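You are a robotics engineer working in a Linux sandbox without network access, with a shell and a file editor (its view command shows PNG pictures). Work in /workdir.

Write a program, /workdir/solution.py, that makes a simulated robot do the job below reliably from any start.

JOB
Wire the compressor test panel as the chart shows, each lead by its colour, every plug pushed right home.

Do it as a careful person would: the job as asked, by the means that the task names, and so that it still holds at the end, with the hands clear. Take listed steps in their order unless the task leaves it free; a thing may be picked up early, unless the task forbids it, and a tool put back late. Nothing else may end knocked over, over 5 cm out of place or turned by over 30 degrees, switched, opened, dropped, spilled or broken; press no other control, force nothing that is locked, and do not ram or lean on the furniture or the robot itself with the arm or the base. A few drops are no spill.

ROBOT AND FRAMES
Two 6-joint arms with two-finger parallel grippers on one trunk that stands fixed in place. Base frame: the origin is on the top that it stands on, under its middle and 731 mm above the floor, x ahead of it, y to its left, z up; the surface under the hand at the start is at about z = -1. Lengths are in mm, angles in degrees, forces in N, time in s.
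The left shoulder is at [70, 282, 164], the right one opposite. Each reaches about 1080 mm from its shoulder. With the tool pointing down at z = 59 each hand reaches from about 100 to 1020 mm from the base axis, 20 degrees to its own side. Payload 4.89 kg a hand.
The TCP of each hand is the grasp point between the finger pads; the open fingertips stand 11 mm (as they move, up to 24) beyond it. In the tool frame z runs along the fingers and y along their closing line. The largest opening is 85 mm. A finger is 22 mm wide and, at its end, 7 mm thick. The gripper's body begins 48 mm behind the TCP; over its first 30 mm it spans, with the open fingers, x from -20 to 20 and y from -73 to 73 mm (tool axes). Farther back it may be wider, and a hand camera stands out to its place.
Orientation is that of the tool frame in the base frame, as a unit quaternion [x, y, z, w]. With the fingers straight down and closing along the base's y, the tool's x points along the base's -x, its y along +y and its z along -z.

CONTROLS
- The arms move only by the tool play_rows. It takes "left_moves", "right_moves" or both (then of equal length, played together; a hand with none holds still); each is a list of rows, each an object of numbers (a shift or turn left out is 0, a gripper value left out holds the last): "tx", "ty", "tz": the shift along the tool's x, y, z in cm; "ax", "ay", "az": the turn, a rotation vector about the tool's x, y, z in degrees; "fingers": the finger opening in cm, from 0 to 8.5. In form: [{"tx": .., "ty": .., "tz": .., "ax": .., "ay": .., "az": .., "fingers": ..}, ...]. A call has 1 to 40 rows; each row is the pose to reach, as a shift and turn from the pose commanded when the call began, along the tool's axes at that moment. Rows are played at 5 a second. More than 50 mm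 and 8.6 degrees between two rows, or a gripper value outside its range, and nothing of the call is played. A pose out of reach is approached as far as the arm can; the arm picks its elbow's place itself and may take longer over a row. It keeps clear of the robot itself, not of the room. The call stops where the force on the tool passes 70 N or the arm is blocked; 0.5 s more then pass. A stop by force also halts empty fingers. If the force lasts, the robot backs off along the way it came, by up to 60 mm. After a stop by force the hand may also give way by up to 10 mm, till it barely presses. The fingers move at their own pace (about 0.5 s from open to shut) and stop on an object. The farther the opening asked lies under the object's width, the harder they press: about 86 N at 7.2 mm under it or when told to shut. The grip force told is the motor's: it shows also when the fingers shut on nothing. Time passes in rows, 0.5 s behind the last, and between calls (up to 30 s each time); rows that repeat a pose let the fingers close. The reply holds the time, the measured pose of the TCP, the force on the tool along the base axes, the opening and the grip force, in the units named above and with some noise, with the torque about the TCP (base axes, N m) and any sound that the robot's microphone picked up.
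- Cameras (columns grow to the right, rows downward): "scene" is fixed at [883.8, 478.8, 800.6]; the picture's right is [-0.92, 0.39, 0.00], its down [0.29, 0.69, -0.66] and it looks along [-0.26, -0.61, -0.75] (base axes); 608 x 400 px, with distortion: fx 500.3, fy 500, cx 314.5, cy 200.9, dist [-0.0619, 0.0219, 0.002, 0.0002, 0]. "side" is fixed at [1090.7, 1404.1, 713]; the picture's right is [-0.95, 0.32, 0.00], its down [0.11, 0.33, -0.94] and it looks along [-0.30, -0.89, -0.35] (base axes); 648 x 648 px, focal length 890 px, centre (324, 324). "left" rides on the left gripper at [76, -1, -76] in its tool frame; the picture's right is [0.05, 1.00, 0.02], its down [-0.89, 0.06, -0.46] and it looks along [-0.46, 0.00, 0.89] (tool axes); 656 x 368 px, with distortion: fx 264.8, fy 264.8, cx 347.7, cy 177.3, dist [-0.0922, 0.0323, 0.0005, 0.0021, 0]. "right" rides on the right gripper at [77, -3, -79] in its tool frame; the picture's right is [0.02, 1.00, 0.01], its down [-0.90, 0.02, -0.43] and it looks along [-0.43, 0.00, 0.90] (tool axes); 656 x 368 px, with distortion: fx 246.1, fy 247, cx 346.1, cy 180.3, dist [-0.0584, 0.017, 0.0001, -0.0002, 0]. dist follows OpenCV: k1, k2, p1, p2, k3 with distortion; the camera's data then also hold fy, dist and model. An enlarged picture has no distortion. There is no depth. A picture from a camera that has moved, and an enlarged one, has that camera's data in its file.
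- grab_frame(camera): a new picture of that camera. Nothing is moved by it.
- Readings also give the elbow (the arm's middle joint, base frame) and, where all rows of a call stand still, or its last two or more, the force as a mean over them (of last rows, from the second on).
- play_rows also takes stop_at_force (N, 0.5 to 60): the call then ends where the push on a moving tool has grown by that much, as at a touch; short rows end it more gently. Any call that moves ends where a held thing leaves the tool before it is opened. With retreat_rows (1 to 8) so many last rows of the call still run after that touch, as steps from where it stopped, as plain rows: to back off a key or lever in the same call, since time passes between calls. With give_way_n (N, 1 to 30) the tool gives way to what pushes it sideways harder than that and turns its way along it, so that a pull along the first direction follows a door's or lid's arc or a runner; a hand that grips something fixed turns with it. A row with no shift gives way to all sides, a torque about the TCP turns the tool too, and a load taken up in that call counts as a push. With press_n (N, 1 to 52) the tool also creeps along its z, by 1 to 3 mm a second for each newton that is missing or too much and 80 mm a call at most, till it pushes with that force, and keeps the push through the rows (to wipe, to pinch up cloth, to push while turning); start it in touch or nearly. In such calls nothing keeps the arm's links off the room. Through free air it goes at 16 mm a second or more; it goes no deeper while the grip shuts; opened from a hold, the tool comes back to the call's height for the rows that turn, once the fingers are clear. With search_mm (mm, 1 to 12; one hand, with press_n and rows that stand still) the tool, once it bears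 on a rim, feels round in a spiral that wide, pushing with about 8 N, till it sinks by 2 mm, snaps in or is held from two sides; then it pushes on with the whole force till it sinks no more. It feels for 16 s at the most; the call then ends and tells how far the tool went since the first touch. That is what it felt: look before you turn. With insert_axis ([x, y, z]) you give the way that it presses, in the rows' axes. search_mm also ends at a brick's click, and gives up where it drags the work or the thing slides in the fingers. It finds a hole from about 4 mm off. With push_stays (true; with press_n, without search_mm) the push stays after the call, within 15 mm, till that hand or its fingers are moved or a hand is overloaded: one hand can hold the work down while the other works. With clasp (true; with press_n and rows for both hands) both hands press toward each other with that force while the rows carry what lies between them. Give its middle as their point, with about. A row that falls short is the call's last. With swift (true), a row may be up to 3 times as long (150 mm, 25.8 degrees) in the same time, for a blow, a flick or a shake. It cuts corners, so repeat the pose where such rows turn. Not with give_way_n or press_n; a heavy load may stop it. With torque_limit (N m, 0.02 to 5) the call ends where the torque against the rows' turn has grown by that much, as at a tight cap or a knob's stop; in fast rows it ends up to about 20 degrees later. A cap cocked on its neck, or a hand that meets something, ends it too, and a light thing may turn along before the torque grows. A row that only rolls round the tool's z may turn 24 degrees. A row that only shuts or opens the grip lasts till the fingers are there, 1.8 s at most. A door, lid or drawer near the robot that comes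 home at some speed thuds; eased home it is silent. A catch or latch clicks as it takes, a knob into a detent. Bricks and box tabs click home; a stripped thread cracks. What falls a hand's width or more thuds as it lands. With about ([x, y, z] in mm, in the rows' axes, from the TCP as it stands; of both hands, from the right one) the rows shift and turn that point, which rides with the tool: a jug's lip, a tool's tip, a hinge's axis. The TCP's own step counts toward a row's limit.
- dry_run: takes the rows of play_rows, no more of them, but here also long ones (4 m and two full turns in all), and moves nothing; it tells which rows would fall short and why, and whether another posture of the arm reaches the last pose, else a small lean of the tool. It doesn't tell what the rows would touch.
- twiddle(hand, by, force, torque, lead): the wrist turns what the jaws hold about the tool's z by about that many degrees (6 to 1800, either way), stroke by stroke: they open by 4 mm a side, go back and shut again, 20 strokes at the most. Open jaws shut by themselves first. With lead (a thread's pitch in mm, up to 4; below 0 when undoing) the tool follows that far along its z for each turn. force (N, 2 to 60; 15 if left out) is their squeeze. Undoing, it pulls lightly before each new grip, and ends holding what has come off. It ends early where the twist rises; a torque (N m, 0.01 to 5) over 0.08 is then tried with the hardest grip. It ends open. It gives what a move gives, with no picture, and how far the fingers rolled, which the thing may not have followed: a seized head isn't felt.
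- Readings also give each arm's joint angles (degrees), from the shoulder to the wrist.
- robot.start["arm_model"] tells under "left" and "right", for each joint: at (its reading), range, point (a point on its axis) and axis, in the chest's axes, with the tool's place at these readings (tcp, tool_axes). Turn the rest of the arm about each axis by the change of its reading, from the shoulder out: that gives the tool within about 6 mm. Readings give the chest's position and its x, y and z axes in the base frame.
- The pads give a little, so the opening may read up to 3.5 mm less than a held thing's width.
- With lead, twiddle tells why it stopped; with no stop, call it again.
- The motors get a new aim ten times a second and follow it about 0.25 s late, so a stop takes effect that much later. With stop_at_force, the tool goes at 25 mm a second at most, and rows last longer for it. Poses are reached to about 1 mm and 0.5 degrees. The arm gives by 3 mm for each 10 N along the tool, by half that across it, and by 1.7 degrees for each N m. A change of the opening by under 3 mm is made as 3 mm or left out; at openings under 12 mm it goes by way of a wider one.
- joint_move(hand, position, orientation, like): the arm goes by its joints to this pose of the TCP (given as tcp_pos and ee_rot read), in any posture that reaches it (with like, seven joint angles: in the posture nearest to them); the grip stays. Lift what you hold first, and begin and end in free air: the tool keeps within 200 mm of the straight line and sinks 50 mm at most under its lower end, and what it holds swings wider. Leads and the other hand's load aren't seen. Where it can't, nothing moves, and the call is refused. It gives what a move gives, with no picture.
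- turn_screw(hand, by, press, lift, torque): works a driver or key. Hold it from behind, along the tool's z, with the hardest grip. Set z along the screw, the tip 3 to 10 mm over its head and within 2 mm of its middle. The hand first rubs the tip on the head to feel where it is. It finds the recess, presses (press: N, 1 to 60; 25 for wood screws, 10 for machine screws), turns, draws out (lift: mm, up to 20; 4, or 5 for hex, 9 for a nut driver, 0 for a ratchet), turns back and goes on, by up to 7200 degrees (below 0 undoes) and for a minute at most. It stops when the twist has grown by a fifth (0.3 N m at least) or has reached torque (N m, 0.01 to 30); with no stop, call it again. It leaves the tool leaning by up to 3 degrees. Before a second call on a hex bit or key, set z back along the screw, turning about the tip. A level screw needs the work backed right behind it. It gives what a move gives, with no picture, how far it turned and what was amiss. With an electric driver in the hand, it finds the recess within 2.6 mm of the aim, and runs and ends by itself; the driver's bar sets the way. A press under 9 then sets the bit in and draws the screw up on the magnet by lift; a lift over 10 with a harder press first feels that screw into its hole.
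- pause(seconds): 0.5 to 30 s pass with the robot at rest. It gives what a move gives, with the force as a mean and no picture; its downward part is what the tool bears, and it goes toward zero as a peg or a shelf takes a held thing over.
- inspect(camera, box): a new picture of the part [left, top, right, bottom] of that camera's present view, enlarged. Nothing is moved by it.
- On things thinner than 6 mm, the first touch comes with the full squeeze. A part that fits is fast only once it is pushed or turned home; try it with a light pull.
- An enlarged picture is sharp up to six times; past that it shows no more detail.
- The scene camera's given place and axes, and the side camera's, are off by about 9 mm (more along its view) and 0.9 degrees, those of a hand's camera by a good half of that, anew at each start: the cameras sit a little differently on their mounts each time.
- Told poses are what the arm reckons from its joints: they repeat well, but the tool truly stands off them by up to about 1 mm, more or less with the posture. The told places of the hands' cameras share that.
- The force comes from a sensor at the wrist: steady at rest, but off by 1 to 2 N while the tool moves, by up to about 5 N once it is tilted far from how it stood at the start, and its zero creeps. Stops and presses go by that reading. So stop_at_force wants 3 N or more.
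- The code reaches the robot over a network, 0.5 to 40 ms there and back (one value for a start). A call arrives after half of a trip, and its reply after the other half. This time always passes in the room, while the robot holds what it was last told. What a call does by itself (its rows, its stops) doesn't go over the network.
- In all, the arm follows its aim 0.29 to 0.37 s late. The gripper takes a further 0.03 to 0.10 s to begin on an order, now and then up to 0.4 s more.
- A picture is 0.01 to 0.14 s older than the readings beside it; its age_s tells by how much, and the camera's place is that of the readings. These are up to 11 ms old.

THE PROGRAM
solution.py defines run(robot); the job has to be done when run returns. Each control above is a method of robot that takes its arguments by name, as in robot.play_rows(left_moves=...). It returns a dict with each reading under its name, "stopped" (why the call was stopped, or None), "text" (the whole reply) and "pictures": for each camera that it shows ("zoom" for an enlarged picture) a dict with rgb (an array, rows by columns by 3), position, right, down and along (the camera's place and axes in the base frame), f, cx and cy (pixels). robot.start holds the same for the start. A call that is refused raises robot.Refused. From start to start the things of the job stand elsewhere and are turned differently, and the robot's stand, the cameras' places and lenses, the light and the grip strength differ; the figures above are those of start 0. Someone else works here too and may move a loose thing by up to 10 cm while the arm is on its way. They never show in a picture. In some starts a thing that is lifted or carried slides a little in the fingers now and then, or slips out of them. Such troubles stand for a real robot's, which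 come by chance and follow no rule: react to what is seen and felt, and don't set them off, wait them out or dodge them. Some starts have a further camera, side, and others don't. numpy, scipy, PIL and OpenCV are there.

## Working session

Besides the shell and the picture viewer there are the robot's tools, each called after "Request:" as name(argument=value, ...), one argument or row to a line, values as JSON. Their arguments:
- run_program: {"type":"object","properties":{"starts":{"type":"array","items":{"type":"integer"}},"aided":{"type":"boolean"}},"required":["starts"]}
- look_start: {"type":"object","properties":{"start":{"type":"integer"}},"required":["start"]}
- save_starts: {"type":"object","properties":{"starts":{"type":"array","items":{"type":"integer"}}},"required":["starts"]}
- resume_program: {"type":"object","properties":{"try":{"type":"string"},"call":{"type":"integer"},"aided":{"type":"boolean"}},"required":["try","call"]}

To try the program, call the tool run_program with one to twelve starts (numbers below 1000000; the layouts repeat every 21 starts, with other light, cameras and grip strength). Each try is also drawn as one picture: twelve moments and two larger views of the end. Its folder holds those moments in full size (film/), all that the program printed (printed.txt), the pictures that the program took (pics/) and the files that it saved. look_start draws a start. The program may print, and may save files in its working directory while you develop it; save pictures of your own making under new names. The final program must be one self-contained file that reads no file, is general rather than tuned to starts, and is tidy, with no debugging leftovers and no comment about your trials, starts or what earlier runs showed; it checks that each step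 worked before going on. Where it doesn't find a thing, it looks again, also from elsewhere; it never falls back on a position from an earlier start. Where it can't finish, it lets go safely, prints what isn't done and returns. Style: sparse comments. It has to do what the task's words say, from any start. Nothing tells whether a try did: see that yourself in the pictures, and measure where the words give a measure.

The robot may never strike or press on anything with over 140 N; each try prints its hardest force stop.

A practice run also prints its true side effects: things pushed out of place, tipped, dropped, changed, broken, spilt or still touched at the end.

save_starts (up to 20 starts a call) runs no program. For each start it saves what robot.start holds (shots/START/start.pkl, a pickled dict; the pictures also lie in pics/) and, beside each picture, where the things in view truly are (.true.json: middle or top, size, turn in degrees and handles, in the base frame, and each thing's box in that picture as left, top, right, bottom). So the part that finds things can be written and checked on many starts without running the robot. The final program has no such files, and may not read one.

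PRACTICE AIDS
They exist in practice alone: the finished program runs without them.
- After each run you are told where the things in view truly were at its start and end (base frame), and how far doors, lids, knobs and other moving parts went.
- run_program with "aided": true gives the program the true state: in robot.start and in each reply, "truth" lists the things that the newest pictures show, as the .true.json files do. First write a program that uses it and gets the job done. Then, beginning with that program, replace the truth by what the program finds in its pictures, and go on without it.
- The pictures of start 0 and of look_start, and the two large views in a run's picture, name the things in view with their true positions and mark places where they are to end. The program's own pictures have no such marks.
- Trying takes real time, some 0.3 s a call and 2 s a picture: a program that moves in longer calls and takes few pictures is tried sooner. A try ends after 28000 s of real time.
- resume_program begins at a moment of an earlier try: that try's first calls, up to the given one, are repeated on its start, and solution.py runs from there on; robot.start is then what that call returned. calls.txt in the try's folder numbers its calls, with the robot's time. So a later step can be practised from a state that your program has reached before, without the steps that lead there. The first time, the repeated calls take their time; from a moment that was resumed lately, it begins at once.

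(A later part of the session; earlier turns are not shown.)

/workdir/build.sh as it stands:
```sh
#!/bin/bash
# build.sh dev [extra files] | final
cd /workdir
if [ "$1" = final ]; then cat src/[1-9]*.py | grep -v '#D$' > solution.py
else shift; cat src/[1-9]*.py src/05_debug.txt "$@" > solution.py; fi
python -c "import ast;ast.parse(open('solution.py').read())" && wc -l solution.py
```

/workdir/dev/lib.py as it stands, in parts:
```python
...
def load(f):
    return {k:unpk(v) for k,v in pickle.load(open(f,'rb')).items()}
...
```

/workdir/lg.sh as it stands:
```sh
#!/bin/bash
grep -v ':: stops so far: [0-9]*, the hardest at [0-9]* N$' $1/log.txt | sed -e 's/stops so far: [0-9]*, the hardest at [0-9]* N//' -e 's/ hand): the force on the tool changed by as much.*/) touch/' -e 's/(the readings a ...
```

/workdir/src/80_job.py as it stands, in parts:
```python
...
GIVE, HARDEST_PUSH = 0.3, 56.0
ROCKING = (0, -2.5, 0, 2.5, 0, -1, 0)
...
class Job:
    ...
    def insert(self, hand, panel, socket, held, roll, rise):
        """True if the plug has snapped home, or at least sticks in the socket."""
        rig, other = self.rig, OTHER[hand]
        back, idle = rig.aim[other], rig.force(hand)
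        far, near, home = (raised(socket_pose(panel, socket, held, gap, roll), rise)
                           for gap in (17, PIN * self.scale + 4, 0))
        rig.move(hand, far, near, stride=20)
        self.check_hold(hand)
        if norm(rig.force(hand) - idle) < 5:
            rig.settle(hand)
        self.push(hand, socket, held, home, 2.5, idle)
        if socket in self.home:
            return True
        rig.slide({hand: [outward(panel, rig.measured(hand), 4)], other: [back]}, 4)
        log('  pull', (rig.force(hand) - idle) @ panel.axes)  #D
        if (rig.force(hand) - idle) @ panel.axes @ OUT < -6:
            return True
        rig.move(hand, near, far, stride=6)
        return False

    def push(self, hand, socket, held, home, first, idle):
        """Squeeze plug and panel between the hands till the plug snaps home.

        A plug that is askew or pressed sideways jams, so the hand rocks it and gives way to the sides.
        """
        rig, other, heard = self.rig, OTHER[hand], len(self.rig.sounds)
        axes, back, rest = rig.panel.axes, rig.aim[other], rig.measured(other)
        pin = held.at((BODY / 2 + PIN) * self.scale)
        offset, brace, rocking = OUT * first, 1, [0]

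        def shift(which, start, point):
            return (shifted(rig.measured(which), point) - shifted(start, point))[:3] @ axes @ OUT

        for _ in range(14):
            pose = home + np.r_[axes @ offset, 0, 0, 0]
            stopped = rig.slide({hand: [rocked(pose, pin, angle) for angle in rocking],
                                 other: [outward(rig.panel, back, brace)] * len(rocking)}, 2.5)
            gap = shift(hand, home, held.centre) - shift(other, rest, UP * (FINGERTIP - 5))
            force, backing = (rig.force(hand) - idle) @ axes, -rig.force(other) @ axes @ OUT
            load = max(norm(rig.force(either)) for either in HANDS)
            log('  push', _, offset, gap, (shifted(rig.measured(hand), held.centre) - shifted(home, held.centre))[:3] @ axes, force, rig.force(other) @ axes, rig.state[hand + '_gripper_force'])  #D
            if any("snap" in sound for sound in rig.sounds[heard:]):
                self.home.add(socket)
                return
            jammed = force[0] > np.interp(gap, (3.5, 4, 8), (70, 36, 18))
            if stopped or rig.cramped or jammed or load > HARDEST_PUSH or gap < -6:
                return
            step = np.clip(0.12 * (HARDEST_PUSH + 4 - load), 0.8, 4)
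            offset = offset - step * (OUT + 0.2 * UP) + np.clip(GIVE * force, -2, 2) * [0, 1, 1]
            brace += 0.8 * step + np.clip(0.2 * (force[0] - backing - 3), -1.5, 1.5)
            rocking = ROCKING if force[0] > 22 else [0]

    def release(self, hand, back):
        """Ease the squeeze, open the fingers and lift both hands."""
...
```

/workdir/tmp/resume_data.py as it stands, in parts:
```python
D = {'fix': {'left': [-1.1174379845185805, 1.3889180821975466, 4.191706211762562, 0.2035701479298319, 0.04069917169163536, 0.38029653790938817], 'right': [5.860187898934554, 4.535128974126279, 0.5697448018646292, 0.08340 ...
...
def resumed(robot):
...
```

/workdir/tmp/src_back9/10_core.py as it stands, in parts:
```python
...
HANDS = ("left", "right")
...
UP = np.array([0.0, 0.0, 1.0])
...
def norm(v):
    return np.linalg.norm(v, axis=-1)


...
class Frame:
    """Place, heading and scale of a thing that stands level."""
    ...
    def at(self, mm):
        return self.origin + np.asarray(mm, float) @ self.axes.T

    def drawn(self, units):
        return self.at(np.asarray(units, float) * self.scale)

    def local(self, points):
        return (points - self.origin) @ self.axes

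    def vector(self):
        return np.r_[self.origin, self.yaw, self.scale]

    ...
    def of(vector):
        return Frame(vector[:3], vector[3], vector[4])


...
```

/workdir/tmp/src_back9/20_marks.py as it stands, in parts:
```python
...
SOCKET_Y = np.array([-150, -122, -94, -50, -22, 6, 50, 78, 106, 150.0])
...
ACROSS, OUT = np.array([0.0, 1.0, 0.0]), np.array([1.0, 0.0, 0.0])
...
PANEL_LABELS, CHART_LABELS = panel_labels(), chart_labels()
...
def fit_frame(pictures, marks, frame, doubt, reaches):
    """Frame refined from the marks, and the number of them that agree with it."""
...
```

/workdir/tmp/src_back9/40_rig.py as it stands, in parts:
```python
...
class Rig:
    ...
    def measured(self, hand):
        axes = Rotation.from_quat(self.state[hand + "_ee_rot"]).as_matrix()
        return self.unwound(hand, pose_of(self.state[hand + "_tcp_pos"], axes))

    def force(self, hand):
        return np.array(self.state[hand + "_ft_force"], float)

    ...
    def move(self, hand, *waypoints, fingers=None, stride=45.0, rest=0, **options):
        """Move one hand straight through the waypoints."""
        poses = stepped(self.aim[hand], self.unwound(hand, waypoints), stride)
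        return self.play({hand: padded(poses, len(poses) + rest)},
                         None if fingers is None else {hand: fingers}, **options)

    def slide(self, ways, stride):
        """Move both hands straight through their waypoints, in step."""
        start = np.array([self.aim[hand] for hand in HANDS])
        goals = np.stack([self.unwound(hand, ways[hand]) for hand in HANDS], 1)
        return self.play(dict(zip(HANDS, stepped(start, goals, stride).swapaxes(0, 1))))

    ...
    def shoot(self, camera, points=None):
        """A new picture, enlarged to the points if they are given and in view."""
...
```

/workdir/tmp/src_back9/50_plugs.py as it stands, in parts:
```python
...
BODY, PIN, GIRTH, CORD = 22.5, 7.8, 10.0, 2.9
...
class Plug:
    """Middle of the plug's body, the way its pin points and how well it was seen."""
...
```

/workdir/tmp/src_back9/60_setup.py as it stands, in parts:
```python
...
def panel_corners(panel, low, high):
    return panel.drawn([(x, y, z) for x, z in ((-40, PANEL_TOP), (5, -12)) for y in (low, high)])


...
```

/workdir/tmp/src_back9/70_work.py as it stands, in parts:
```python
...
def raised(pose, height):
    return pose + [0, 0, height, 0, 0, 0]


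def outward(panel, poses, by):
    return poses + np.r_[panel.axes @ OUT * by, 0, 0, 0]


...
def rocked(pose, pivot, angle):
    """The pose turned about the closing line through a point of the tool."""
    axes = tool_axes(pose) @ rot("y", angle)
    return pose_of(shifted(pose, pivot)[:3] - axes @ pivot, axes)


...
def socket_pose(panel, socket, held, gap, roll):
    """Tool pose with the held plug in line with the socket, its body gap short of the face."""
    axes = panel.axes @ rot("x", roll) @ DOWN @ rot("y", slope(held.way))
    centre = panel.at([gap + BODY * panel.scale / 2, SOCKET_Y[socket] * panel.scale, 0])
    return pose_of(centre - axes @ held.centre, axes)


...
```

Request:
resume_program(
  try="047_start149",
  call=321,
)

```text
start 149: the program ran to its end; ended at 731 s after 67 calls; force stops 0; side effects: none; picture: runs/048_start149/film.png
truly, at the start (base frame, mm): black test lead middle [654.0, 137.0, 9.0]; black bullet plug middle [578.0, 89.0, 12.0], turned 122.0 degrees; black bullet plug middle [548.0, 135.0, 12.0], turned 107.0 degrees; red test lead middle [625.0, -141.0, 9.0]; red bullet plug middle [524.0, -189.0, 12.0], turned 110.0 degrees; red bullet plug middle [538.0, -124.0, 12.0], turned 92.0 degrees; yellow test lead middle [629.0, 242.0, 7.0]; yellow bullet plug middle [550.0, 174.0, 12.0], turned 103.0 degrees; yellow bullet plug middle [544.0, 219.0, 12.0], turned 135.0 degrees; blue test lead middle [601.0, -47.0, 9.0]; blue bullet plug middle [511.0, -123.0, 12.0], turned 149.0 degrees; blue bullet plug middle [565.0, -89.0, 12.0], turned 139.0 degrees; white test lead middle [635.0, 28.0, 9.0]; white bullet plug middle [520.0, 14.0, 12.0], turned 97.0 degrees; white bullet plug middle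 [563.0, 51.0, 12.0], turned 89.0 degrees; compressor test panel middle [435.0, 5.0, 40.0], turned 95.0 degrees
truly, at the end (base frame, mm): black test lead middle [584.0, -100.0, 28.0]; black bullet plug middle [499.0, -159.0, 45.0], turned 96.0 degrees; black bullet plug middle [488.0, -46.0, 45.0], turned 96.0 degrees; red test lead middle [581.0, -64.0, 25.0]; red bullet plug middle [496.0, -127.0, 45.0], turned 96.0 degrees; red bullet plug middle [485.0, -15.0, 45.0], turned 95.0 degrees; yellow test lead middle [570.0, -5.0, 25.0]; yellow bullet plug middle [492.0, -96.0, 45.0], turned 96.0 degrees; yellow bullet plug middle [477.0, 66.0, 45.0], turned 95.0 degrees; blue test lead middle [565.0, 79.0, 24.0]; blue bullet plug middle [481.0, 17.0, 45.0], turned 96.0 degrees; blue bullet plug middle [474.0, 98.0, 45.0], turned 95.0 degrees; white test lead middle [559.0, 174.0, 26.0]; white bullet plug middle [470.0, 130.0, 45.0], turned 95.0 degrees; white bullet plug middle [466.0, 179.0, 45.0], turned 95.0 degrees; compressor test panel middle [434.0, 5.0, 40.0], turned 96.0 degrees
gaps [-1.  -0.5 -0.4 -1.5 -0.3  0.5 -0.3  0.7 -0.4 -0.3] []
gaps [-0.8 -0.5 -0.6 -1.4 -0.4 -0.5 -0.4  0.7 -0.4 -0.4] []
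gaps [-0.7 -0.8 -0.4 -1.5 -0.3 -0.6 -0.4 -0.6 -0.5 -0.4] []
```

```bash
cd /workdir; ./lg.sh runs/048_start149 200 | grep -v "way\|loose" | head -50; grep -n "HOME_GAP\|HARDEST_PUSH" src/*.py; sed -n 486,515p src/80_job.py; for s in 046_start165:7 042_start130:4 043_start140:0; do echo == $s; ./lg.sh runs/${s%:*} 150 | awk -v k=${s#*:} '/grasp/{on=($6==k)} on&&/push|snap|back/' ; done
```

```text
607.5 rough [449.33 3.72 48. 6. 1.17] [173.36 -86.14 267.71 -1.15 1. ]
621.6 marks [(29, 29), (29, 29)] [ 3.42 3.6 1.98 -0.15 0.29 -0.52] [-0.67 -3.73 4.97 -0.05 0.17 0.17]
621.6 cal True [471.67 8.1 45.18 5.25 1.14] [195.5 -79.48 260.3 -1.03 1. ] ['black', 'red', 'yellow', 'black', 'red', 'blue', 'yellow', 'blue', 'white', 'white']
657.5 seat T2B blue 0.62 0.51
657.5 seat COM blue 0.67 0.69
657.5 AGAIN T2B 0.51
673.5 back [-0.16 0.9 -0.31] [ 0.2 -0.02 -0.2 ] [35 29 2]
676.6 shut 10.22 [-0.3 1.8 -1.4]
677.7 push 0 [-3.49 -0. -0. ] 0.36 [ 1.21 -0.15 -0.52] [ 9.65 1.22 -0.7 ] [-0.17 0.32 -0.2 ] 67.1
678.7 push 1 [-5.71 0.36 -0.65] -1.47 [ 0.65 0.01 -0.24] [13.22 -0.42 -0.2 ] [-8.09 -0.56 1.6 ] 66.4
679.6 push 2 [-7.53 0.24 -1.08] -2.49 [-0.5 0.16 -0.17] [15.51 0.47 -0.4 ] [-14.21 1.62 2.4 ] 66.6
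680.5 push 3 [-9.07 0.38 -1.51] -2.69 [-0.64 0.33 -0.17] [20.75 -1.52 -0.6 ] [-19.45 -0.71 3.2 ] 66.9
681.3 push 4 [-9.97 -0.08 -1.87] -2.66 [-0.61 0.28 -0.2 ] [21.96 0.68 -0.4 ] [-19.1 -0.24 3.3 ] 66.5
682.2 push 5 [-10.77 0.13 -2.15] -2.71 [-0.66 0.23 -0.2 ] [24.74 -0.68 -0.5 ] [-19.13 -0.54 3.4 ] 66.5
687.6 seat COM blue 0.66 0.69
687.6 AGAIN COM 0.69
704.6 back [-0.01 0.64 -0.28] [ 0.3 -0.03 -0.1 ] [-24 29 2]
707.7 shut 10.22 [-0.7 0.9 -0.6]
708.8 push 0 [-3.31 -0. -0. ] -1.69 [-0.71 0.22 -0.02] [ 8.79 -1.62 0.4 ] [ 0.11 0.09 -0.2 ] 66.9
709.8 push 1 [-7.31 -0.49 -0.68] -2.73 [-0.88 0.38 0.08] [19.48 0. 0.5 ] [-8.84 0.01 2.2 ] 66.9
710.9 push 2 [-11.31 -0.48 -1.33] -2.9 [-1.19 0.05 -0.08] [29.88 0.55 0.6 ] [-27.43 -1.18 5.1 ] 67.1
713.1 push 3 [-14.09 -0.32 -1.71] -4.45 [-3.18 0.3 -1.04] [33.09 -1.66 -1.7 ] [-36.62 -1.73 6.4 ] 66.8
715.2 push 4 [-15.86 -0.82 -2.57] -6.78 [-6. 0.21 -2.03] [29.75 0.26 -0.2 ] [-36.75 -1.02 5.3 ] 67.0
720.8 panel 36 [-0.73 0.58 0.08 0.39 -0. ]
731.2 withdrawn [([91.98]), ([88.68])]
src/80_job.py:7:GIVE, HARDEST_PUSH = 0.3, 56.0
src/80_job.py:9:HOME_GAP = 2.0
src/80_job.py:99:            if gap < HOME_GAP or socket not in self.home:
src/80_job.py:462:            if stopped or rig.cramped or jammed or load > HARDEST_PUSH or gap < -6:
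src/80_job.py:464:            step = np.clip(0.12 * (HARDEST_PUSH + 4 - load), 0.8, 4)
src/80_job.py:511:                if self.repushes[socket] > 1 and gap < 0.5 and norm(rig.force(hand)) > 0.8 * HARDEST_PUSH:
        rig.travel({hand: [away, ends[np.argmax(np.minimum(room, 8))]], other: [down[0], over]}, rest=0)

    def push_again(self, socket):
        """Push home a plug that is only partly in; every other time by its shoulder, where it cannot slide."""
        rig, gap, by_shoulder = self.rig, self.gaps[socket], self.repushes[socket] % 2
        log('AGAIN', TERMINALS[socket], gap)  #D
        self.repushes[socket] += 1
        grips = [in_hand(self.scale, pitch) for pitch in (0, 16)]
        if by_shoulder:
            grips = [Plug(None, grips[0].at(BODY * self.scale - 6), grips[0].way)]
        plans = [(*self.push_plan(hand, socket, held), hand, held) for hand in HANDS for held in grips]
        _, roll, back, hand, held = min(plans, key=lambda plan: plan[0])
        if back is None:
            raise Failed(f"terminal {TERMINALS[socket]} is out of reach")
        pose = socket_pose(rig.panel, socket, held, gap, roll)
        way = [shifted(pose, -80 * UP), shifted(pose, -30 * UP)]
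        if not self.back_panel(hand, way, back, {hand: GIRTH * self.scale + 6}):
            raise Failed("the panel could not be backed")
        rig.settle(hand)
        idle = rig.force(hand)
        if not rig.move(hand, pose, stride=5, stop_at_force=8):
            rig.move(hand, pose, fingers=0, rest=1)
            log('  shut', rig.opening(hand) / self.scale, rig.force(hand))  #D
            if rig.opening(hand) > 0.5 * CORD * self.scale:
                self.push(hand, socket, held, socket_pose(rig.panel, socket, held, 0, roll), gap - 4, idle)
                if self.repushes[socket] > 1 and gap < 0.5 and norm(rig.force(hand)) > 0.8 * HARDEST_PUSH:
                    self.home.add(socket)
        self.release(hand, back)


== 046_start165:7
280.3 back [ 0.22 -0.43 1.53] [-4.89 -3.17 9.3 ] [101 17 25]
290.1 back [0.02 0.52 0.42] [-0.88 -1.62 -1. ] [11 24 32]
293.0 push 0 [2.5 0. 0. ] 3.95 [5.41 0.51 0.56] [ 8.52 3.98 -0.3 ] [-0.76 -1.33 -1.1 ] 61.4
294.0 push 1 [-1.5 1.19 -0.89] 2.03 [3.19 0.5 0.15] [16.12 0.52 1.2 ] [-16.66 -3.11 3.4 ] 61.4
295.0 :: heard: snap
295.0 push 2 [-5.5 1.35 -1.33] -1.12 [-0.03 0.73 0.22] [16.36 0.18 -0.6 ] [-24.08 -1.27 4.3 ] 61.7
== 042_start130:4
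233.8 back [-0.26 -0.09 -0.45] [-1.08 0.28 0.7 ] [64 20 -6]
236.7 push 0 [2.5 0. 0. ] 5.13 [ 6.14 -0.11 0.98] [10.99 0.77 -0.1 ] [-2.95 0.83 1.4 ] 59.3
237.7 push 1 [-1.5 0.23 -0.83] 4.49 [5.31 0.04 1.05] [19.26 1.35 1.3 ] [-18.97 -1.47 4.8 ] 59.8
238.6 push 2 [-5.5 0.64 -1.24] 2.79 [3.42 0.15 1.15] [24.16 -1.43 1.8 ] [-27.89 -1.39 6.8 ] 59.8
240.8 :: heard: snap
240.8 push 3 [-9.25 0.21 -1.45] -0.1 [0.34 0.1 1.05] [27.37 -0.17 0.2 ] [-32.59 -1.24 7.6 ] 60.3
== 043_start140:0
624.3 back [-0.39 -0.3 0.81] [-2.85 -0.73 -1.1 ] [ -4 -40 -4]
627.4 push 0 [2.5 0. 0. ] 5.38 [ 5.31 -0.06 -0.21] [ 6.59 0.44 -4.9 ] [-6.22 -0. -0.7 ] 53.6
628.5 :: heard: snap
628.5 push 1 [-1.5 0.13 -2.27] 0.92 [ 1.58 -0.11 -0.37] [ 8.48 0.59 -0.5 ] [-10.97 0.41 -0.4 ] 53.9
```

```bash
cd /workdir && python - <<'E'
p='src/80_job.py'; s=open(p).read()
def sub(a,b):
    global s
    assert s.count(a)==1,a
    s=s.replace(a,b)
sub('"""Squeeze plug and panel between the hands till the plug snaps home.','"""Squeeze plug and panel between the hands till the plug snaps in, and a step further to seat it.')
sub("for _ in range(14):\n            pose = home","for _ in range(15):\n            pose = home")
sub('''            if any("snap" in sound for sound in rig.sounds[heard:]):
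                self.home.add(socket)
                return
            jammed = force[0] > np.interp(gap, (3.5, 4, 8), (70, 36, 18))
            if stopped or rig.cramped or jammed or load > HARDEST_PUSH or gap < -6:
                return
            step = np.clip(0.12 * (HARDEST_PUSH + 4 - load), 0.8, 4)
''','''            if socket in self.home:
                return
            if snapped := any("snap" in sound for sound in rig.sounds[heard:]):
                self.home.add(socket)
            stuck = force[0] > np.interp(gap, (3.5, 4, 8), (70, 36, 18)) or load > HARDEST_PUSH or gap < -6
            if stopped or rig.cramped or stuck and not snapped:
                return
            step = np.clip(0.12 * (HARDEST_PUSH + 4 - load), 0.8, 2.5 if snapped else 4)
''')
sub("rocking = ROCKING if force[0] > 22 else [0]","rocking = ROCKING if force[0] > 22 and not snapped else [0]")
open(p,'w').write(s)
E
sed -n 437,472p src/80_job.py | cut -c1-140; ./build.sh dev
```

```text
    def push(self, hand, socket, held, home, first, idle):
        """Squeeze plug and panel between the hands till the plug snaps in, and a step further to seat it.

        A plug that is askew or pressed sideways jams, so the hand rocks it and gives way to the sides.
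        """
        rig, other, heard = self.rig, OTHER[hand], len(self.rig.sounds)
        axes, back, rest = rig.panel.axes, rig.aim[other], rig.measured(other)
        pin = held.at((BODY / 2 + PIN) * self.scale)
        offset, brace, rocking = OUT * first, 1, [0]

        def shift(which, start, point):
            return (shifted(rig.measured(which), point) - shifted(start, point))[:3] @ axes @ OUT

        for _ in range(15):
            pose = home + np.r_[axes @ offset, 0, 0, 0]
            stopped = rig.slide({hand: [rocked(pose, pin, angle) for angle in rocking],
                                 other: [outward(rig.panel, back, brace)] * len(rocking)}, 2.5)
            gap = shift(hand, home, held.centre) - shift(other, rest, UP * (FINGERTIP - 5))
            force, backing = (rig.force(hand) - idle) @ axes, -rig.force(other) @ axes @ OUT
            load = max(norm(rig.force(either)) for either in HANDS)
            log('  push', _, offset, gap, (shifted(rig.measured(hand), held.centre) - shifted(home, held.centre))[:3] @ axes, force, rig.for
            if socket in self.home:
                return
            if snapped := any("snap" in sound for sound in rig.sounds[heard:]):
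                self.home.add(socket)
            stuck = force[0] > np.interp(gap, (3.5, 4, 8), (70, 36, 18)) or load > HARDEST_PUSH or gap < -6
            if stopped or rig.cramped or stuck and not snapped:
                return
            step = np.clip(0.12 * (HARDEST_PUSH + 4 - load), 0.8, 2.5 if snapped else 4)
            offset = offset - step * (OUT + 0.2 * UP) + np.clip(GIVE * force, -2, 2) * [0, 1, 1]
            brace += 0.8 * step + np.clip(0.2 * (force[0] - backing - 3), -1.5, 1.5)
            rocking = ROCKING if force[0] > 22 and not snapped else [0]

    def release(self, hand, back):
        """Ease the squeeze, open the fingers and lift both hands."""
        rig, other = self.rig, OTHER[hand]
2135 solution.py
```

Request:
run_program(
  starts=[149,167,130],
)

```text
start 149: the program ran to its end; ended at 637 s after 323 calls; force stops 0; side effects: none; picture: runs/049_start149/film.png
truly, at the start (base frame, mm): black test lead middle [654.0, 137.0, 9.0]; black bullet plug middle [578.0, 89.0, 12.0], turned 122.0 degrees; black bullet plug middle [548.0, 135.0, 12.0], turned 107.0 degrees; red test lead middle [625.0, -141.0, 9.0]; red bullet plug middle [524.0, -189.0, 12.0], turned 110.0 degrees; red bullet plug middle [538.0, -124.0, 12.0], turned 92.0 degrees; yellow test lead middle [629.0, 242.0, 7.0]; yellow bullet plug middle [550.0, 174.0, 12.0], turned 103.0 degrees; yellow bullet plug middle [544.0, 219.0, 12.0], turned 135.0 degrees; blue test lead middle [601.0, -47.0, 9.0]; blue bullet plug middle [511.0, -123.0, 12.0], turned 149.0 degrees; blue bullet plug middle [565.0, -89.0, 12.0], turned 139.0 degrees; white test lead middle [635.0, 28.0, 9.0]; white bullet plug middle [520.0, 14.0, 12.0], turned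 97.0 degrees; white bullet plug middle [563.0, 51.0, 12.0], turned 89.0 degrees; compressor test panel middle [435.0, 5.0, 40.0], turned 95.0 degrees
truly, at the end (base frame, mm): black test lead middle [584.0, -100.0, 29.0]; black bullet plug middle [498.0, -160.0, 45.0], turned 95.0 degrees; black bullet plug middle [488.0, -47.0, 45.0], turned 95.0 degrees; red test lead middle [581.0, -64.0, 25.0]; red bullet plug middle [495.0, -128.0, 45.0], turned 95.0 degrees; red bullet plug middle [485.0, -15.0, 45.0], turned 95.0 degrees; yellow test lead middle [570.0, -5.0, 25.0]; yellow bullet plug middle [492.0, -96.0, 45.0], turned 95.0 degrees; yellow bullet plug middle [478.0, 66.0, 45.0], turned 95.0 degrees; blue test lead middle [565.0, 80.0, 24.0]; blue bullet plug middle [482.0, 17.0, 45.0], turned 96.0 degrees; blue bullet plug middle [475.0, 98.0, 45.0], turned 95.0 degrees; white test lead middle [560.0, 173.0, 26.0]; white bullet plug middle [472.0, 129.0, 45.0], turned 94.0 degrees; white bullet plug middle [467.0, 179.0, 45.0], turned 95.0 degrees; compressor test panel middle [434.0, 5.0, 40.0], turned 95.0 degrees
All plugs are home.

start 167: the program ran to its end; ended at 745 s after 365 calls; force stops 0; side effects: none; picture: runs/049_start167/film.png
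truly, at the start (base frame, mm): black test lead middle [621.0, -70.0, 11.0]; black bullet plug middle [511.0, -75.0, 14.0], turned 85.0 degrees; black bullet plug middle [547.0, -13.0, 14.0], turned 51.0 degrees; red test lead middle [589.0, -333.0, 11.0]; red bullet plug middle [503.0, -304.0, 14.0], turned 74.0 degrees; red bullet plug middle [490.0, -316.0, 14.0], turned 85.0 degrees; yellow test lead middle [618.0, 33.0, 11.0]; yellow bullet plug middle [519.0, 19.0, 14.0], turned 85.0 degrees; yellow bullet plug middle [522.0, 63.0, 14.0], turned 85.0 degrees; blue test lead middle [618.0, -306.0, 12.0]; blue bullet plug middle [523.0, -260.0, 14.0], turned 70.0 degrees; blue bullet plug middle [565.0, -234.0, 14.0], turned 35.0 degrees; white test lead middle [632.0, -159.0, 11.0]; white bullet plug middle [540.0, -171.0, 14.0], turned 89.0 degrees; white bullet plug middle [533.0, -121.0, 14.0], turned 87.0 degrees; compressor test panel middle [410.0, -140.0, 44.0], turned 85.0 degrees
truly, at the end (base frame, mm): black test lead middle [540.0, -279.0, 28.0]; black bullet plug middle [445.0, -328.0, 49.0], turned 86.0 degrees; black bullet plug middle [455.0, -206.0, 49.0], turned 87.0 degrees; red test lead middle [537.0, -254.0, 31.0]; red bullet plug middle [448.0, -294.0, 49.0], turned 86.0 degrees; red bullet plug middle [458.0, -171.0, 49.0], turned 85.0 degrees; yellow test lead middle [543.0, -181.0, 29.0]; yellow bullet plug middle [451.0, -259.0, 49.0], turned 86.0 degrees; yellow bullet plug middle [465.0, -83.0, 49.0], turned 84.0 degrees; blue test lead middle [556.0, -106.0, 28.0]; blue bullet plug middle [460.0, -137.0, 49.0], turned 86.0 degrees; blue bullet plug middle [468.0, -49.0, 49.0], turned 85.0 degrees; white test lead middle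 [563.0, 6.0, 37.0]; white bullet plug middle [475.0, 40.0, 50.0], turned -95.0 degrees; white bullet plug middle [470.0, -14.0, 49.0], turned 86.0 degrees; compressor test panel middle [408.0, -140.0, 44.0], turned 85.0 degrees
Trying again: the fingers did not get hold of the red lead
All plugs are home.

start 130: the program ran to its end; ended at 387 s after 283 calls; force stops 0; side effects: test panel was pushed out of place; picture: runs/049_start130/film.png
truly, at the start (base frame, mm): black test lead middle [631.0, 50.0, 6.0]; black bullet plug middle [535.0, 6.0, 9.0], turned 91.0 degrees; black bullet plug middle [536.0, 81.0, 9.0], turned 84.0 degrees; red test lead middle [652.0, -238.0, 6.0]; red bullet plug middle [566.0, -253.0, 9.0], turned 71.0 degrees; red bullet plug middle [549.0, -201.0, 9.0], turned 93.0 degrees; yellow test lead middle [604.0, 128.0, 6.0]; yellow bullet plug middle [528.0, 135.0, 9.0], turned 44.0 degrees; yellow bullet plug middle [503.0, 165.0, 9.0], turned 93.0 degrees; blue test lead middle [610.0, -140.0, 6.0]; blue bullet plug middle [507.0, -131.0, 9.0], turned 67.0 degrees; blue bullet plug middle [525.0, -118.0, 9.0], turned 95.0 degrees; white test lead middle [602.0, 13.0, 7.0]; white bullet plug middle [545.0, -81.0, 9.0], turned 124.0 degrees; white bullet plug middle [488.0, 26.0, 9.0], turned 116.0 degrees; compressor test panel middle [425.0, -53.0, 38.0], turned 95.0 degrees
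truly, at the end (base frame, mm): black test lead middle [650.0, 31.0, 32.0]; black bullet plug middle [536.0, 47.0, 46.0], turned 95.0 degrees; black bullet plug middle [583.0, -5.0, 9.0], turned 108.0 degrees; red test lead middle [566.0, 160.0, 24.0]; red bullet plug middle [469.0, 190.0, 41.0], turned 112.0 degrees; red bullet plug middle [514.0, 81.0, 46.0], turned 115.0 degrees; yellow test lead middle [605.0, 128.0, 6.0]; yellow bullet plug middle [527.0, 135.0, 9.0], turned 49.0 degrees; yellow bullet plug middle [503.0, 165.0, 9.0], turned 86.0 degrees; blue test lead middle [623.0, 287.0, -5.0]; blue bullet plug middle [549.0, 224.0, -3.0], turned 105.0 degrees; blue bullet plug middle [517.0, 283.0, -2.0], turned 100.0 degrees; white test lead middle [614.0, 402.0, -5.0]; white bullet plug middle [534.0, 348.0, -3.0], turned 97.0 degrees; white bullet plug middle [508.0, 413.0, -2.0], turned 109.0 degrees; wiring chart middle [213.0, -99.0, 124.0], turned 84.0 degrees
Trying again: the panel was lost from sight
Trying again: the panel was lost from sight
Trying again: the panel was lost from sight
Trying again: the panel was lost from sight
Trying again: the panel was lost from sight
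Trying again: the panel was lost from sight
Trying again: the panel was lost from sight
Trying again: the panel was lost from sight
Trying again: the panel was lost from sight
Trying again: the panel was lost from sight
Trying again: the panel was lost from sight
Trying again: the panel was lost from sight
Stopped: the panel was lost from sight
Not wired: C, S, T1, T2B, HERM, COM, FAN, M
```

```bash
cd /workdir; ./lg.sh runs/049_start130 230 | awk '$1>150' | head -75
```

```text
154.8 close [('red', 0.92, 1), ('red', 0.93, 1), ('red', 0.4, 10), ('red', 0.93, 1), ('red', 0.93, 1)]
154.8 grasp 300 red left 1 -60.0 -60.0 [ 74 -156 -33] 0 plug 5.0 [1 0 0] 19.87
160.6 shut 10.03 [0.8 0.4 0.8]
160.6 hoist -210 -210 0 False [[-15, -1], [-30, -2], [0, 0], [0, 0], [0, 0], [0, 0]]
182.0 back [ 0.28 -0.32 -0.05] [-1.43 -0.29 0.6 ] [ 64 11 -15]
184.9 push 0 [2.5 0. 0. ] 6.28 [6.28 0.13 0.95] [ 8.61 -1.46 -1.8 ] [-7.23 -0.15 3.6 ] 59.9
185.9 push 1 [-1.5 -0.44 -1.34] 5.31 [5. 0.09 0.65] [15.05 0.05 0.6 ] [-14.27 -2.92 3.2 ] 59.9
186.9 push 2 [-5.5 -0.42 -1.96] 4.12 [3.71 0.27 1.02] [23.93 -1.84 0. ] [-23.73 -2.09 4.8 ] 59.4
189.1 push 3 [-9.31 -0.98 -2.72] 1.86 [1.23 0.2 1.05] [25.33 -0.54 1. ] [-33.45 -2.05 7. ] 60.0
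191.3 :: heard: snap
191.3 push 4 [-12.4 -1.14 -3.04] -0.62 [-1.26 0.1 0.84] [29.21 -0.94 1.7 ] [-38.35 -1.77 7.9 ] 59.6
192.3 push 5 [-14.9 -1.42 -3.03] -0.67 [-1.44 0.19 0.88] [35.22 -2.4 0.9 ] [-39.9 -3.76 8.4 ] 59.2
198.1 panel 40 [-1.02 0.07 0.04 -0.04 0. ]
198.1 loose whi0.95(83,460,-46,15) whi0.90(103,391,-46,1) blu0.90(81,328,-44,4) yel0.88(58,211,-34,-6) blu0.87(109,266,-46,10) yel0.86(80,179,-34,-48) red0.78(83,-60,-34,-74) bla0.74(77,50,-34,-1) bla0.66(85,125,-34,-10)
198.1 grasp 130 red left 4 None -60.0 [ 83 -60 -34] 0 plug 10.13 [-70 -1 0] 19.87
212.8 close [('red', 0.9, 1), ('red', 0.89, 1), ('red', 0.42, 8), ('red', 0.89, 1), ('red', 0.9, 1), ('red', 0.42, 8)]
212.8 grasp 125 red left 4 None -60.0 [ 84 -59 -34] 0 plug 5.0 [-69 0 0] 19.87
218.9 shut 10.03 [ 0.6 -0.5 0.7]
228.5 back [ 0.3 0.27 -0.79] [-1.27 0.5 0.3 ] [64 20 -6]
231.4 push 0 [2.5 0. 0. ] 5.78 [6.26 0.07 0.48] [11.58 -2.08 -1.7 ] [-4.99 0.38 1.5 ] 60.0
232.4 push 1 [-1.5 -0.63 -1.31] 5.11 [ 5.42 -0.07 0.77] [18.24 2.42 2.2 ] [-15.38 0.87 1.2 ] 59.8
233.4 push 2 [-5.5 0.1 -1.45] 3.54 [3.7 0.4 0.65] [25.79 -2.46 -0.2 ] [-27.09 -1.45 4.2 ] 59.9
235.6 :: heard: snap
235.6 push 3 [-9.2 -0.64 -2.25] -0.39 [-0.46 0.35 0.46] [23.49 0.32 1.4 ] [-32.45 -0.74 6.9 ] 59.8
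236.5 push 4 [-11.7 -0.54 -2.33] -0.36 [-0.4 0.43 0.56] [31.84 -0.62 0.1 ] [-36.59 -1.13 5.6 ] 59.6
242.8 loose whi0.95(84,459,-46,14) yel0.90(81,178,-34,-48) blu0.89(82,328,-45,4) yel0.88(59,211,-34,-6) blu0.87(110,266,-46,10) whi0.83(105,391,-46,1) bla0.76(78,50,-34,0) bla0.69(85,124,-35,-10)
242.8 grasp 367 black left 0 60.0 60.0 [ 78 50 -34] 0 plug 6.29 [3 0 0] 19.87
256.5 close [('black', 0.68, 1), ('black', 0.64, 1), ('black', 0.67, 1), ('black', 0.66, 1)]
256.5 grasp 402 black left 0 60.0 60.0 [ 78 51 -34] 0 plug 6.0 [ 3 0 -3] 19.87
262.3 shut 10.03 [0.5 0.6 2. ]
262.3 hoist 124 124 0 False [[0, 0], [0, 0], [0, 0], [0, 0], [0, 0], [0, 0]]
274.7 way 1 16 [ 47.57 500. 37.94 500. 23.1 ]
283.3 back [-0.65 -0.13 -0.27] [-5.15 -3.01 1.5 ] [-25 -28 -18]
283.3 local 4 [0.76 1.07 0. 0. 0. ]
286.3 push 0 [2.5 0. 0. ] 6.39 [ 6.41 -0.71 -0.16] [13.22 -5.44 -1.4 ] [-7.22 -1.24 1.8 ] 59.7
287.5 push 1 [-1.5 -1.63 -1.22] 5.98 [ 5.85 -0.85 -0.19] [20.88 -2.33 0.4 ] [-22.82 -0.63 4.7 ] 59.8
288.4 push 2 [-5.5 -2.33 -1.9 ] 5.82 [ 5.66 -0.85 -0. ] [29.05 0.75 1. ] [-30.28 -2.46 6.4 ] 59.1
289.9 pull [-5.53 -1.48 1.6 ]
298.5 back [-0.8 -0.01 -0.57] [-5.73 -1.46 1.6 ] [-55 -28 -18]
298.5 local 0 [0. 0. 0. 0. 0.]
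305.7 back [-0.8 0.09 -0.47] [-5.6 -2.37 1.2 ] [-55 -28 -18]
305.7 local 0 [0. 0. 0. 0. 0.]
312.9 back [-0.8 -0.01 -0.37] [-6.05 -1.64 1.6 ] [-55 -28 -18]
312.9 local 0 [0. 0. 0. 0. 0.]
318.8 :: stopped in row 2 (left) touch
318.8 laid [ 86.05 90. -15.27] 34.91 11.5
319.9 :: stopped in row 3 (left) touch
327.4 panel 0 [ 30.69 147.83 0. 18. -0. ]
327.4 FAILED the panel was lost from sight
332.0 panel 0 [ 28.79 144.77 0. 16.5 -0. ]
332.0 FAILED the panel was lost from sight
336.6 panel 0 [ 28.79 144.77 0. 16.5 -0. ]
336.6 FAILED the panel was lost from sight
341.1 panel 0 [ 28.79 144.77 0. 16.5 -0. ]
341.1 FAILED the panel was lost from sight
345.7 panel 0 [ 28.79 144.77 0. 16.5 -0. ]
345.7 FAILED the panel was lost from sight
350.0 panel 0 [ 28.79 144.77 0. 16.5 -0. ]
350.0 FAILED the panel was lost from sight
354.7 panel 0 [ 28.79 144.77 0. 16.5 -0. ]
354.7 FAILED the panel was lost from sight
359.2 panel 0 [ 28.79 144.77 0. 16.5 -0. ]
359.2 FAILED the panel was lost from sight
363.5 panel 0 [ 28.79 144.77 0. 16.5 -0. ]
363.5 FAILED the panel was lost from sight
368.1 panel 0 [ 28.79 144.77 0. 16.5 -0. ]
368.1 FAILED the panel was lost from sight
372.6 panel 0 [ 28.79 144.77 0. 16.5 -0. ]
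372.6 FAILED the panel was lost from sight
377.1 panel 0 [ 28.79 144.77 0. 16.5 -0. ]
377.1 FAILED the panel was lost from sight
381.7 panel 0 [ 28.79 144.77 0. 16.5 -0. ]
381.7 FAILED the panel was lost from sight
386.9 withdrawn [([96.54]), ([90.55])]
```

View /workdir/runs/049_start130/film.png

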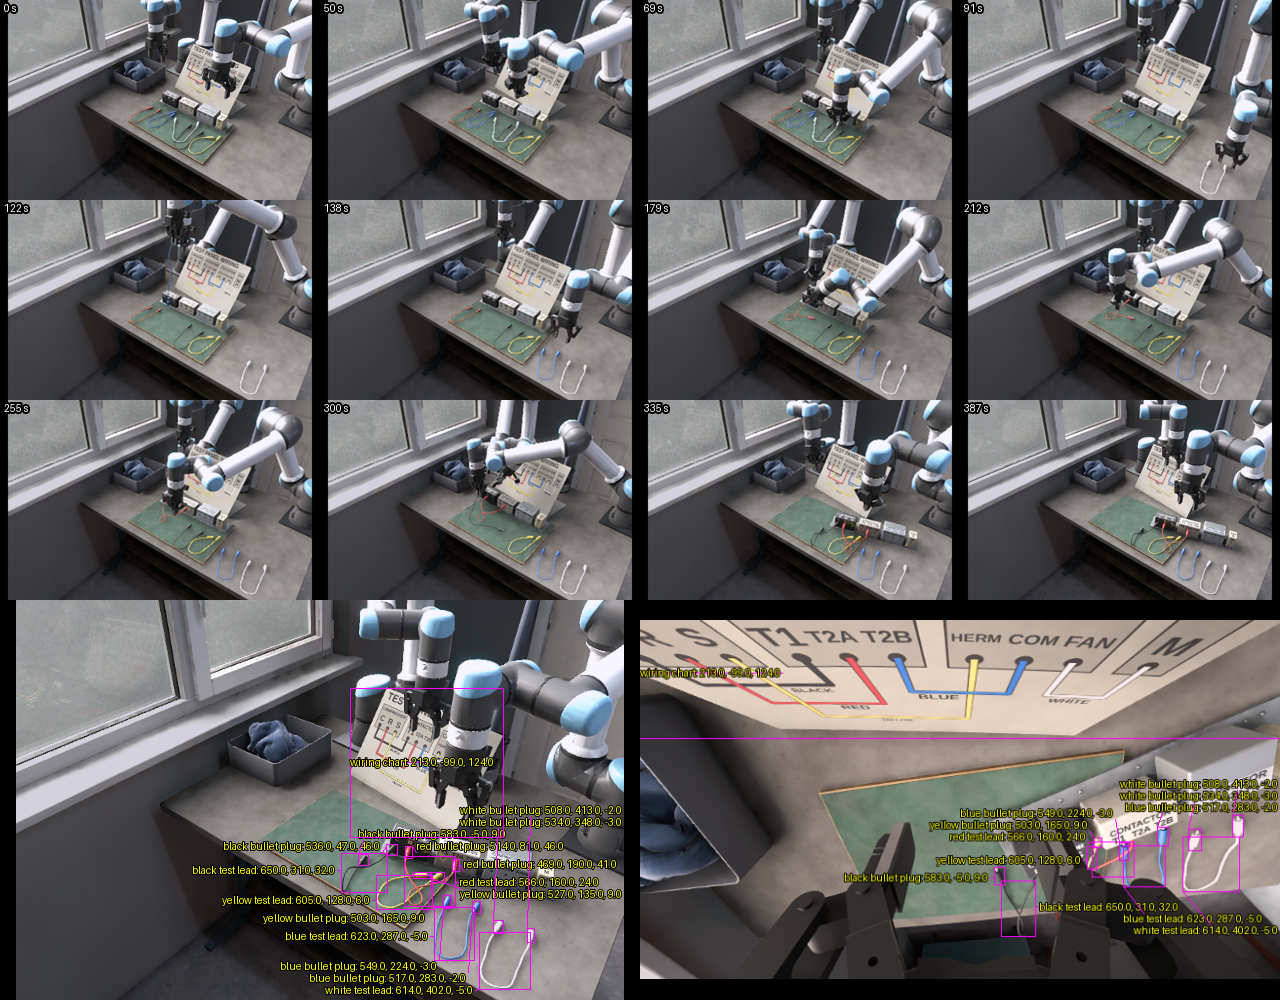

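```bash
cd /workdir; awk '$2>282 && $2<300' runs/049_start130/calls.txt; ls runs/049_start130/*held*; cd dev; n=$(python - <<'E'
import glob,pickle
for f in sorted(glob.glob('/workdir/runs/049_start130/d*held.pkl')):
    if abs(pickle.load(open(f,'rb'))['time']-283.3)<1: print(f.split('/')[-1][:4])
E
); echo $n; python mk_resume.py 049_start130 $n; cd ..; grep -h -B4 -A3 " pull " runs/0{3[5-9],4[0-6]}_*/log.txt | grep -c pull; grep " pull " runs/0{3[4-9],4[0-6]}_*/log.txt | cut -c1-100; grep "AGAIN" runs/0{3[4-9],4[0-6]}_*/log.txt | cut -c1-100; grep " local [01] " runs/0{3[4-9],4[0-6]}_*/log.txt | cut -c1-100; sed -n 371,436p src/80_job.py | cut -c1-150
```

```text
136 283.3 s play_rows
137 283.3 s inspect
138 283.4 s inspect
139 284.7 s play_rows
140 286.3 s play_rows
141 287.5 s play_rows
142 288.4 s play_rows
143 289.9 s play_rows
144 290.8 s play_rows
145 292.3 s play_rows
146 295.9 s play_rows
147 298.5 s play_rows
148 298.6 s inspect
149 298.6 s inspect
runs/049_start130/d008_held.pkl
runs/049_start130/d011_held.pkl
runs/049_start130/d014_held.pkl
runs/049_start130/d015_held.pkl
runs/049_start130/d016_held.pkl
runs/049_start130/d017_held.pkl
d014
{'fix': {'left': [-1.7519859564275098, -0.15345403993903753, -2.114109672588481, 0.009448360102349534, 0.17905727623435308, 0.1157501369095251], 'right': [-0.8011768933145373, 4.388128403782644, -4.751025097916355, 0.24661655912004893, 0.08113869695400294, 0.01567662776525523]}, 'first': [463.3444893088036, -50.43827450320264, 43.3570562553182, 4.35964129227529, 1.1863772441363127], 'held': {'colour': 'black', 'centre': [6.016159327438468, 0.0, 19.375035756663436], 'way': [0.9999985308384165, -0.0, 0.0017141531461952796], 'score': 0.0}, 'hand': 'left', 'panel': [461.21346375447956, -50.007680633869775, 43.568505935658955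, 4.448816009494965, 1.1866796938569373], 'chart': [159.11339551134222, -92.58315163686474, 256.544549251572, -5.906057241666445, 0.9964458012314954], 'aim': {'left': [515.0785129826319, -233.6513913044425, 96.12242179430378, 4.457408604705961, 9.962203341751191, 0.874100899372488], 'right': [405.9394772995306, -210.31788473828675, 66.46540767697996, -25.551183990505038, -28.668514944533243, -18.27884708823492]}, 'time': 283.3, 'measured': {'left': [515.1, -234.2, 96.2, 4.489230413276651, 10.30308742290563, 0.8632584378992233], 'right': [405.3, -210.5, 66.2, -25.486405961270066, -28.691878197856163, -18.302396045681416]}}
9
runs/034_start49/log.txt:175.7 65   pull [-8.06  0.2  -0.2 ]
runs/035_start49/log.txt:569.7 1525   pull [-0.49  0.11  0.8 ]
runs/035_start54/log.txt:313.2 750   pull [-0.5  -1.96  1.  ]
runs/035_start54/log.txt:326.0 794   pull [-0.41 -0.85  0.5 ]
runs/035_start54/log.txt:372.6 934   pull [ 0.52 -1.15 -0.3 ]
runs/035_start54/log.txt:478.5 1211   pull [-0.48 -0.25  0.1 ]
runs/039_start101/log.txt:301.2 867   pull [-0.71 -1.73 -0.8 ]
runs/039_start103/log.txt:360.2 993   pull [-0.49 -0.31  0.1 ]
runs/041_start120/log.txt:420.4 1224   pull [-0.15 -0.33  0.1 ]
runs/043_start141/log.txt:270.9 859   pull [-0.49 -1.49  1.1 ]
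runs/034_start49/log.txt:178.8 71 AGAIN T2A 1.3
runs/034_start49/log.txt:197.7 121 AGAIN T2A -0.5
runs/041_start108/log.txt:988.9 2369 AGAIN M 3.39
runs/041_start108/log.txt:1094.2 2615 AGAIN M -1.59
runs/041_start108/log.txt:1327.0 3055 AGAIN M 3.36
runs/041_start108/log.txt:1430.6 3260 AGAIN M -1.48
runs/041_start108/log.txt:1525.0 3456 AGAIN M 3.13
runs/041_start108/log.txt:1595.5 3572 AGAIN M -1.71
runs/041_start108/log.txt:891.7 2137   local 0 [0. 0. 0. 0. 0.]
runs/041_start108/log.txt:897.6 2153   local 0 [0. 0. 0. 0. 0.]
runs/041_start108/log.txt:903.5 2168   local 0 [0. 0. 0. 0. 0.]
runs/041_start108/log.txt:909.5 2183   local 0 [0. 0. 0. 0. 0.]
    def wire(self, hand, held, socket):
        """Carry the plug to its socket and push it in; False if it is still in the fingers."""
        rig, other, rises = self.rig, OTHER[hand], itertools.cycle((0, -1.5, 1.5))
        for attempt in range(4):
            _, roll, back = self.push_plan(hand, socket, held)
            if back is None or rig.opening(hand) < 0.8 * GIRTH * self.scale:
                break
            ready = ready_pose(rig.panel, socket, held, roll)
            backed = self.back_panel(hand, ([] if attempt else self.lift_toward(hand, ready)) + [ready], back)
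            self.check_hold(hand)
            if not backed:
                continue
            seen, panel = self.look_at_held(hand, held), self.panel_near(hand, socket)
            held = seen if seen.score > 0.52 else held
            pose = socket_pose(rig.panel, socket, held, 0, roll)
            has_room = min(finger_room(rig.panel, socket, held, roll) - 0.3, rig.room(hand, pose)[0] + 4,
                           rig.apart(hand, pose, back)[0]) > 0
            if not (firmly(held, self.scale) and has_room): log('  cannot', finger_room(rig.panel, socket, held, roll), held.centre, rig.room(hand, po
            if panel and held is seen and has_room and firmly(held, self.scale):
                if self.insert(hand, panel, socket, held, roll, next(rises)):
                    self.gaps[socket] = 0
                    self.release(hand, back)
                    return True
            if rig.cramped:
                self.avoid(back)
            rig.travel({hand: [ready], other: way_behind(rig.panel, back)[::-1]}, rest=0)
            if not firmly(held, self.scale):
                break
        self.planner.push[hand][socket] += 100
        return False

    def look_at_held(self, hand, held):
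        here = self.rig.measured(hand)
        centre = here[:3] + tool_axes(here) @ held.centre
        picture = self.rig.shoot(hand, centre + np.array([(34, 15, 0), (-34, -15, 0)]) @ tool_axes(here).T)
        dump('held', views=[picture], held=held, hand=hand)  #D
        return held_plug(View(picture, centre, self.scale), here, held)

    def panel_near(self, hand, socket):
        """The panel as the hand's camera sees it from close by, or None."""
        rig = self.rig
        picture = rig.shoot(hand, panel_corners(rig.panel, SOCKET_Y[socket] - 60, SOCKET_Y[socket] + 60))
        panel, agreeing = fit_frame([picture], PANEL_LABELS, rig.panel, [8, 8, 0.05, 1.5, 0.0003], (9,))
        if agreeing < 3 or norm(panel.vector() - rig.panel.vector()) > 1.2: log('  local', agreeing, panel.vector() - rig.panel.vector())  #D
        return panel if agreeing >= 2 else None

    def insert(self, hand, panel, socket, held, roll, rise):
        """True if the plug has snapped home, or at least sticks in the socket."""
        rig, other = self.rig, OTHER[hand]
        back, idle = rig.aim[other], rig.force(hand)
        far, near, home = (raised(socket_pose(panel, socket, held, gap, roll), rise)
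                           for gap in (17, PIN * self.scale + 4, 0))
        rig.move(hand, far, near, stride=20)
        self.check_hold(hand)
        if norm(rig.force(hand) - idle) < 5:
            rig.settle(hand)
        self.push(hand, socket, held, home, 2.5, idle)
        if socket in self.home:
            return True
        rig.slide({hand: [outward(panel, rig.measured(hand), 4)], other: [back]}, 4)
        log('  pull', (rig.force(hand) - idle) @ panel.axes)  #D
        if (rig.force(hand) - idle) @ panel.axes @ OUT < -6:
            return True
        rig.move(hand, near, far, stride=6)
        return False
```

```bash
cd /workdir && cat > dev/main_stuck.py <<'E'

def run(robot):
    rig, old = resumed(robot)
    job = old; job.gaps = {}; job.home = set()
    hand, other = 'left', 'right'
    back = rig.aim[other]
    held = Plug('black', np.array(D['held']['centre']), np.array(D['held']['way']))
    panel = Frame.of(rig.panel.vector() + [0.76, 1.07, 0, 0, 0])
    rig.aim[hand] = outward(panel, rig.measured(hand), 1.2)
    first = rig.aim[hand]
    def tell(name):
        picture = rig.shoot(hand, panel_corners(rig.panel, SOCKET_Y[0] - 60, SOCKET_Y[0] + 60))
        p, n = fit_frame([picture], PANEL_LABELS, panel, [8, 8, 0.05, 1.5, 0.0003], (14, 4))
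        print(name, 'F', rig.force(hand) @ panel.axes, 'other', rig.force(other) @ panel.axes, 'hand', (rig.measured(hand) - first)[:3] @ panel.axes, 'marks', n, panel.local(p.drawn([0, SOCKET_Y[0], 0])) - ACROSS * SOCKET_Y[0] * panel.scale)
    tell('start')
    for d in (4, 8):
        rig.move(hand, outward(panel, first, d), stride=4); tell('out %d' % d)
    rig.move(hand, raised(outward(panel, first, 8), 8), stride=4); tell('up 8')
    rig.move(hand, outward(panel, first, 8), outward(panel, first, -6), stride=4); tell('back in')
    axes, home = panel.axes, socket_pose(panel, 0, held, 0, 10)
    home = outward(panel, first, -9.7)
    pin = held.at((BODY / 2 + PIN) * job.scale); offset, brace, rocking = OUT * 0, 1, [0]
    for k in range(12):
        pose = home + np.r_[axes @ offset, 0, 0, 0]
        stopped = rig.slide({hand: [rocked(pose, pin, a) for a in rocking], other: [outward(panel, back, brace)] * len(rocking)}, 2.5)
        force, backing = rig.force(hand) @ axes, -rig.force(other) @ axes @ OUT
        load = max(norm(rig.force(e)) for e in HANDS)
        print('push', k, offset, (rig.measured(hand) - home)[:3] @ axes, (rig.measured(other) - back)[:3] @ axes @ OUT, force, backing, rig.sounds)
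        if stopped or rig.sounds or load > 56: break
        step = np.clip(0.12 * (60 - load), 0.8, 4)
        offset = offset - step * (OUT + 0.2 * UP) + np.clip(GIVE * force, -2, 2) * [0, 1, 1]
        brace += 0.8 * step + np.clip(0.2 * (force[0] - backing - 3), -1.5, 1.5)
        rocking = ROCKING if force[0] > 22 else [0]
    job.release(hand, back)
E
./build.sh dev tmp/resume_data.py dev/main_stuck.py
```

```text
2186 solution.py
```

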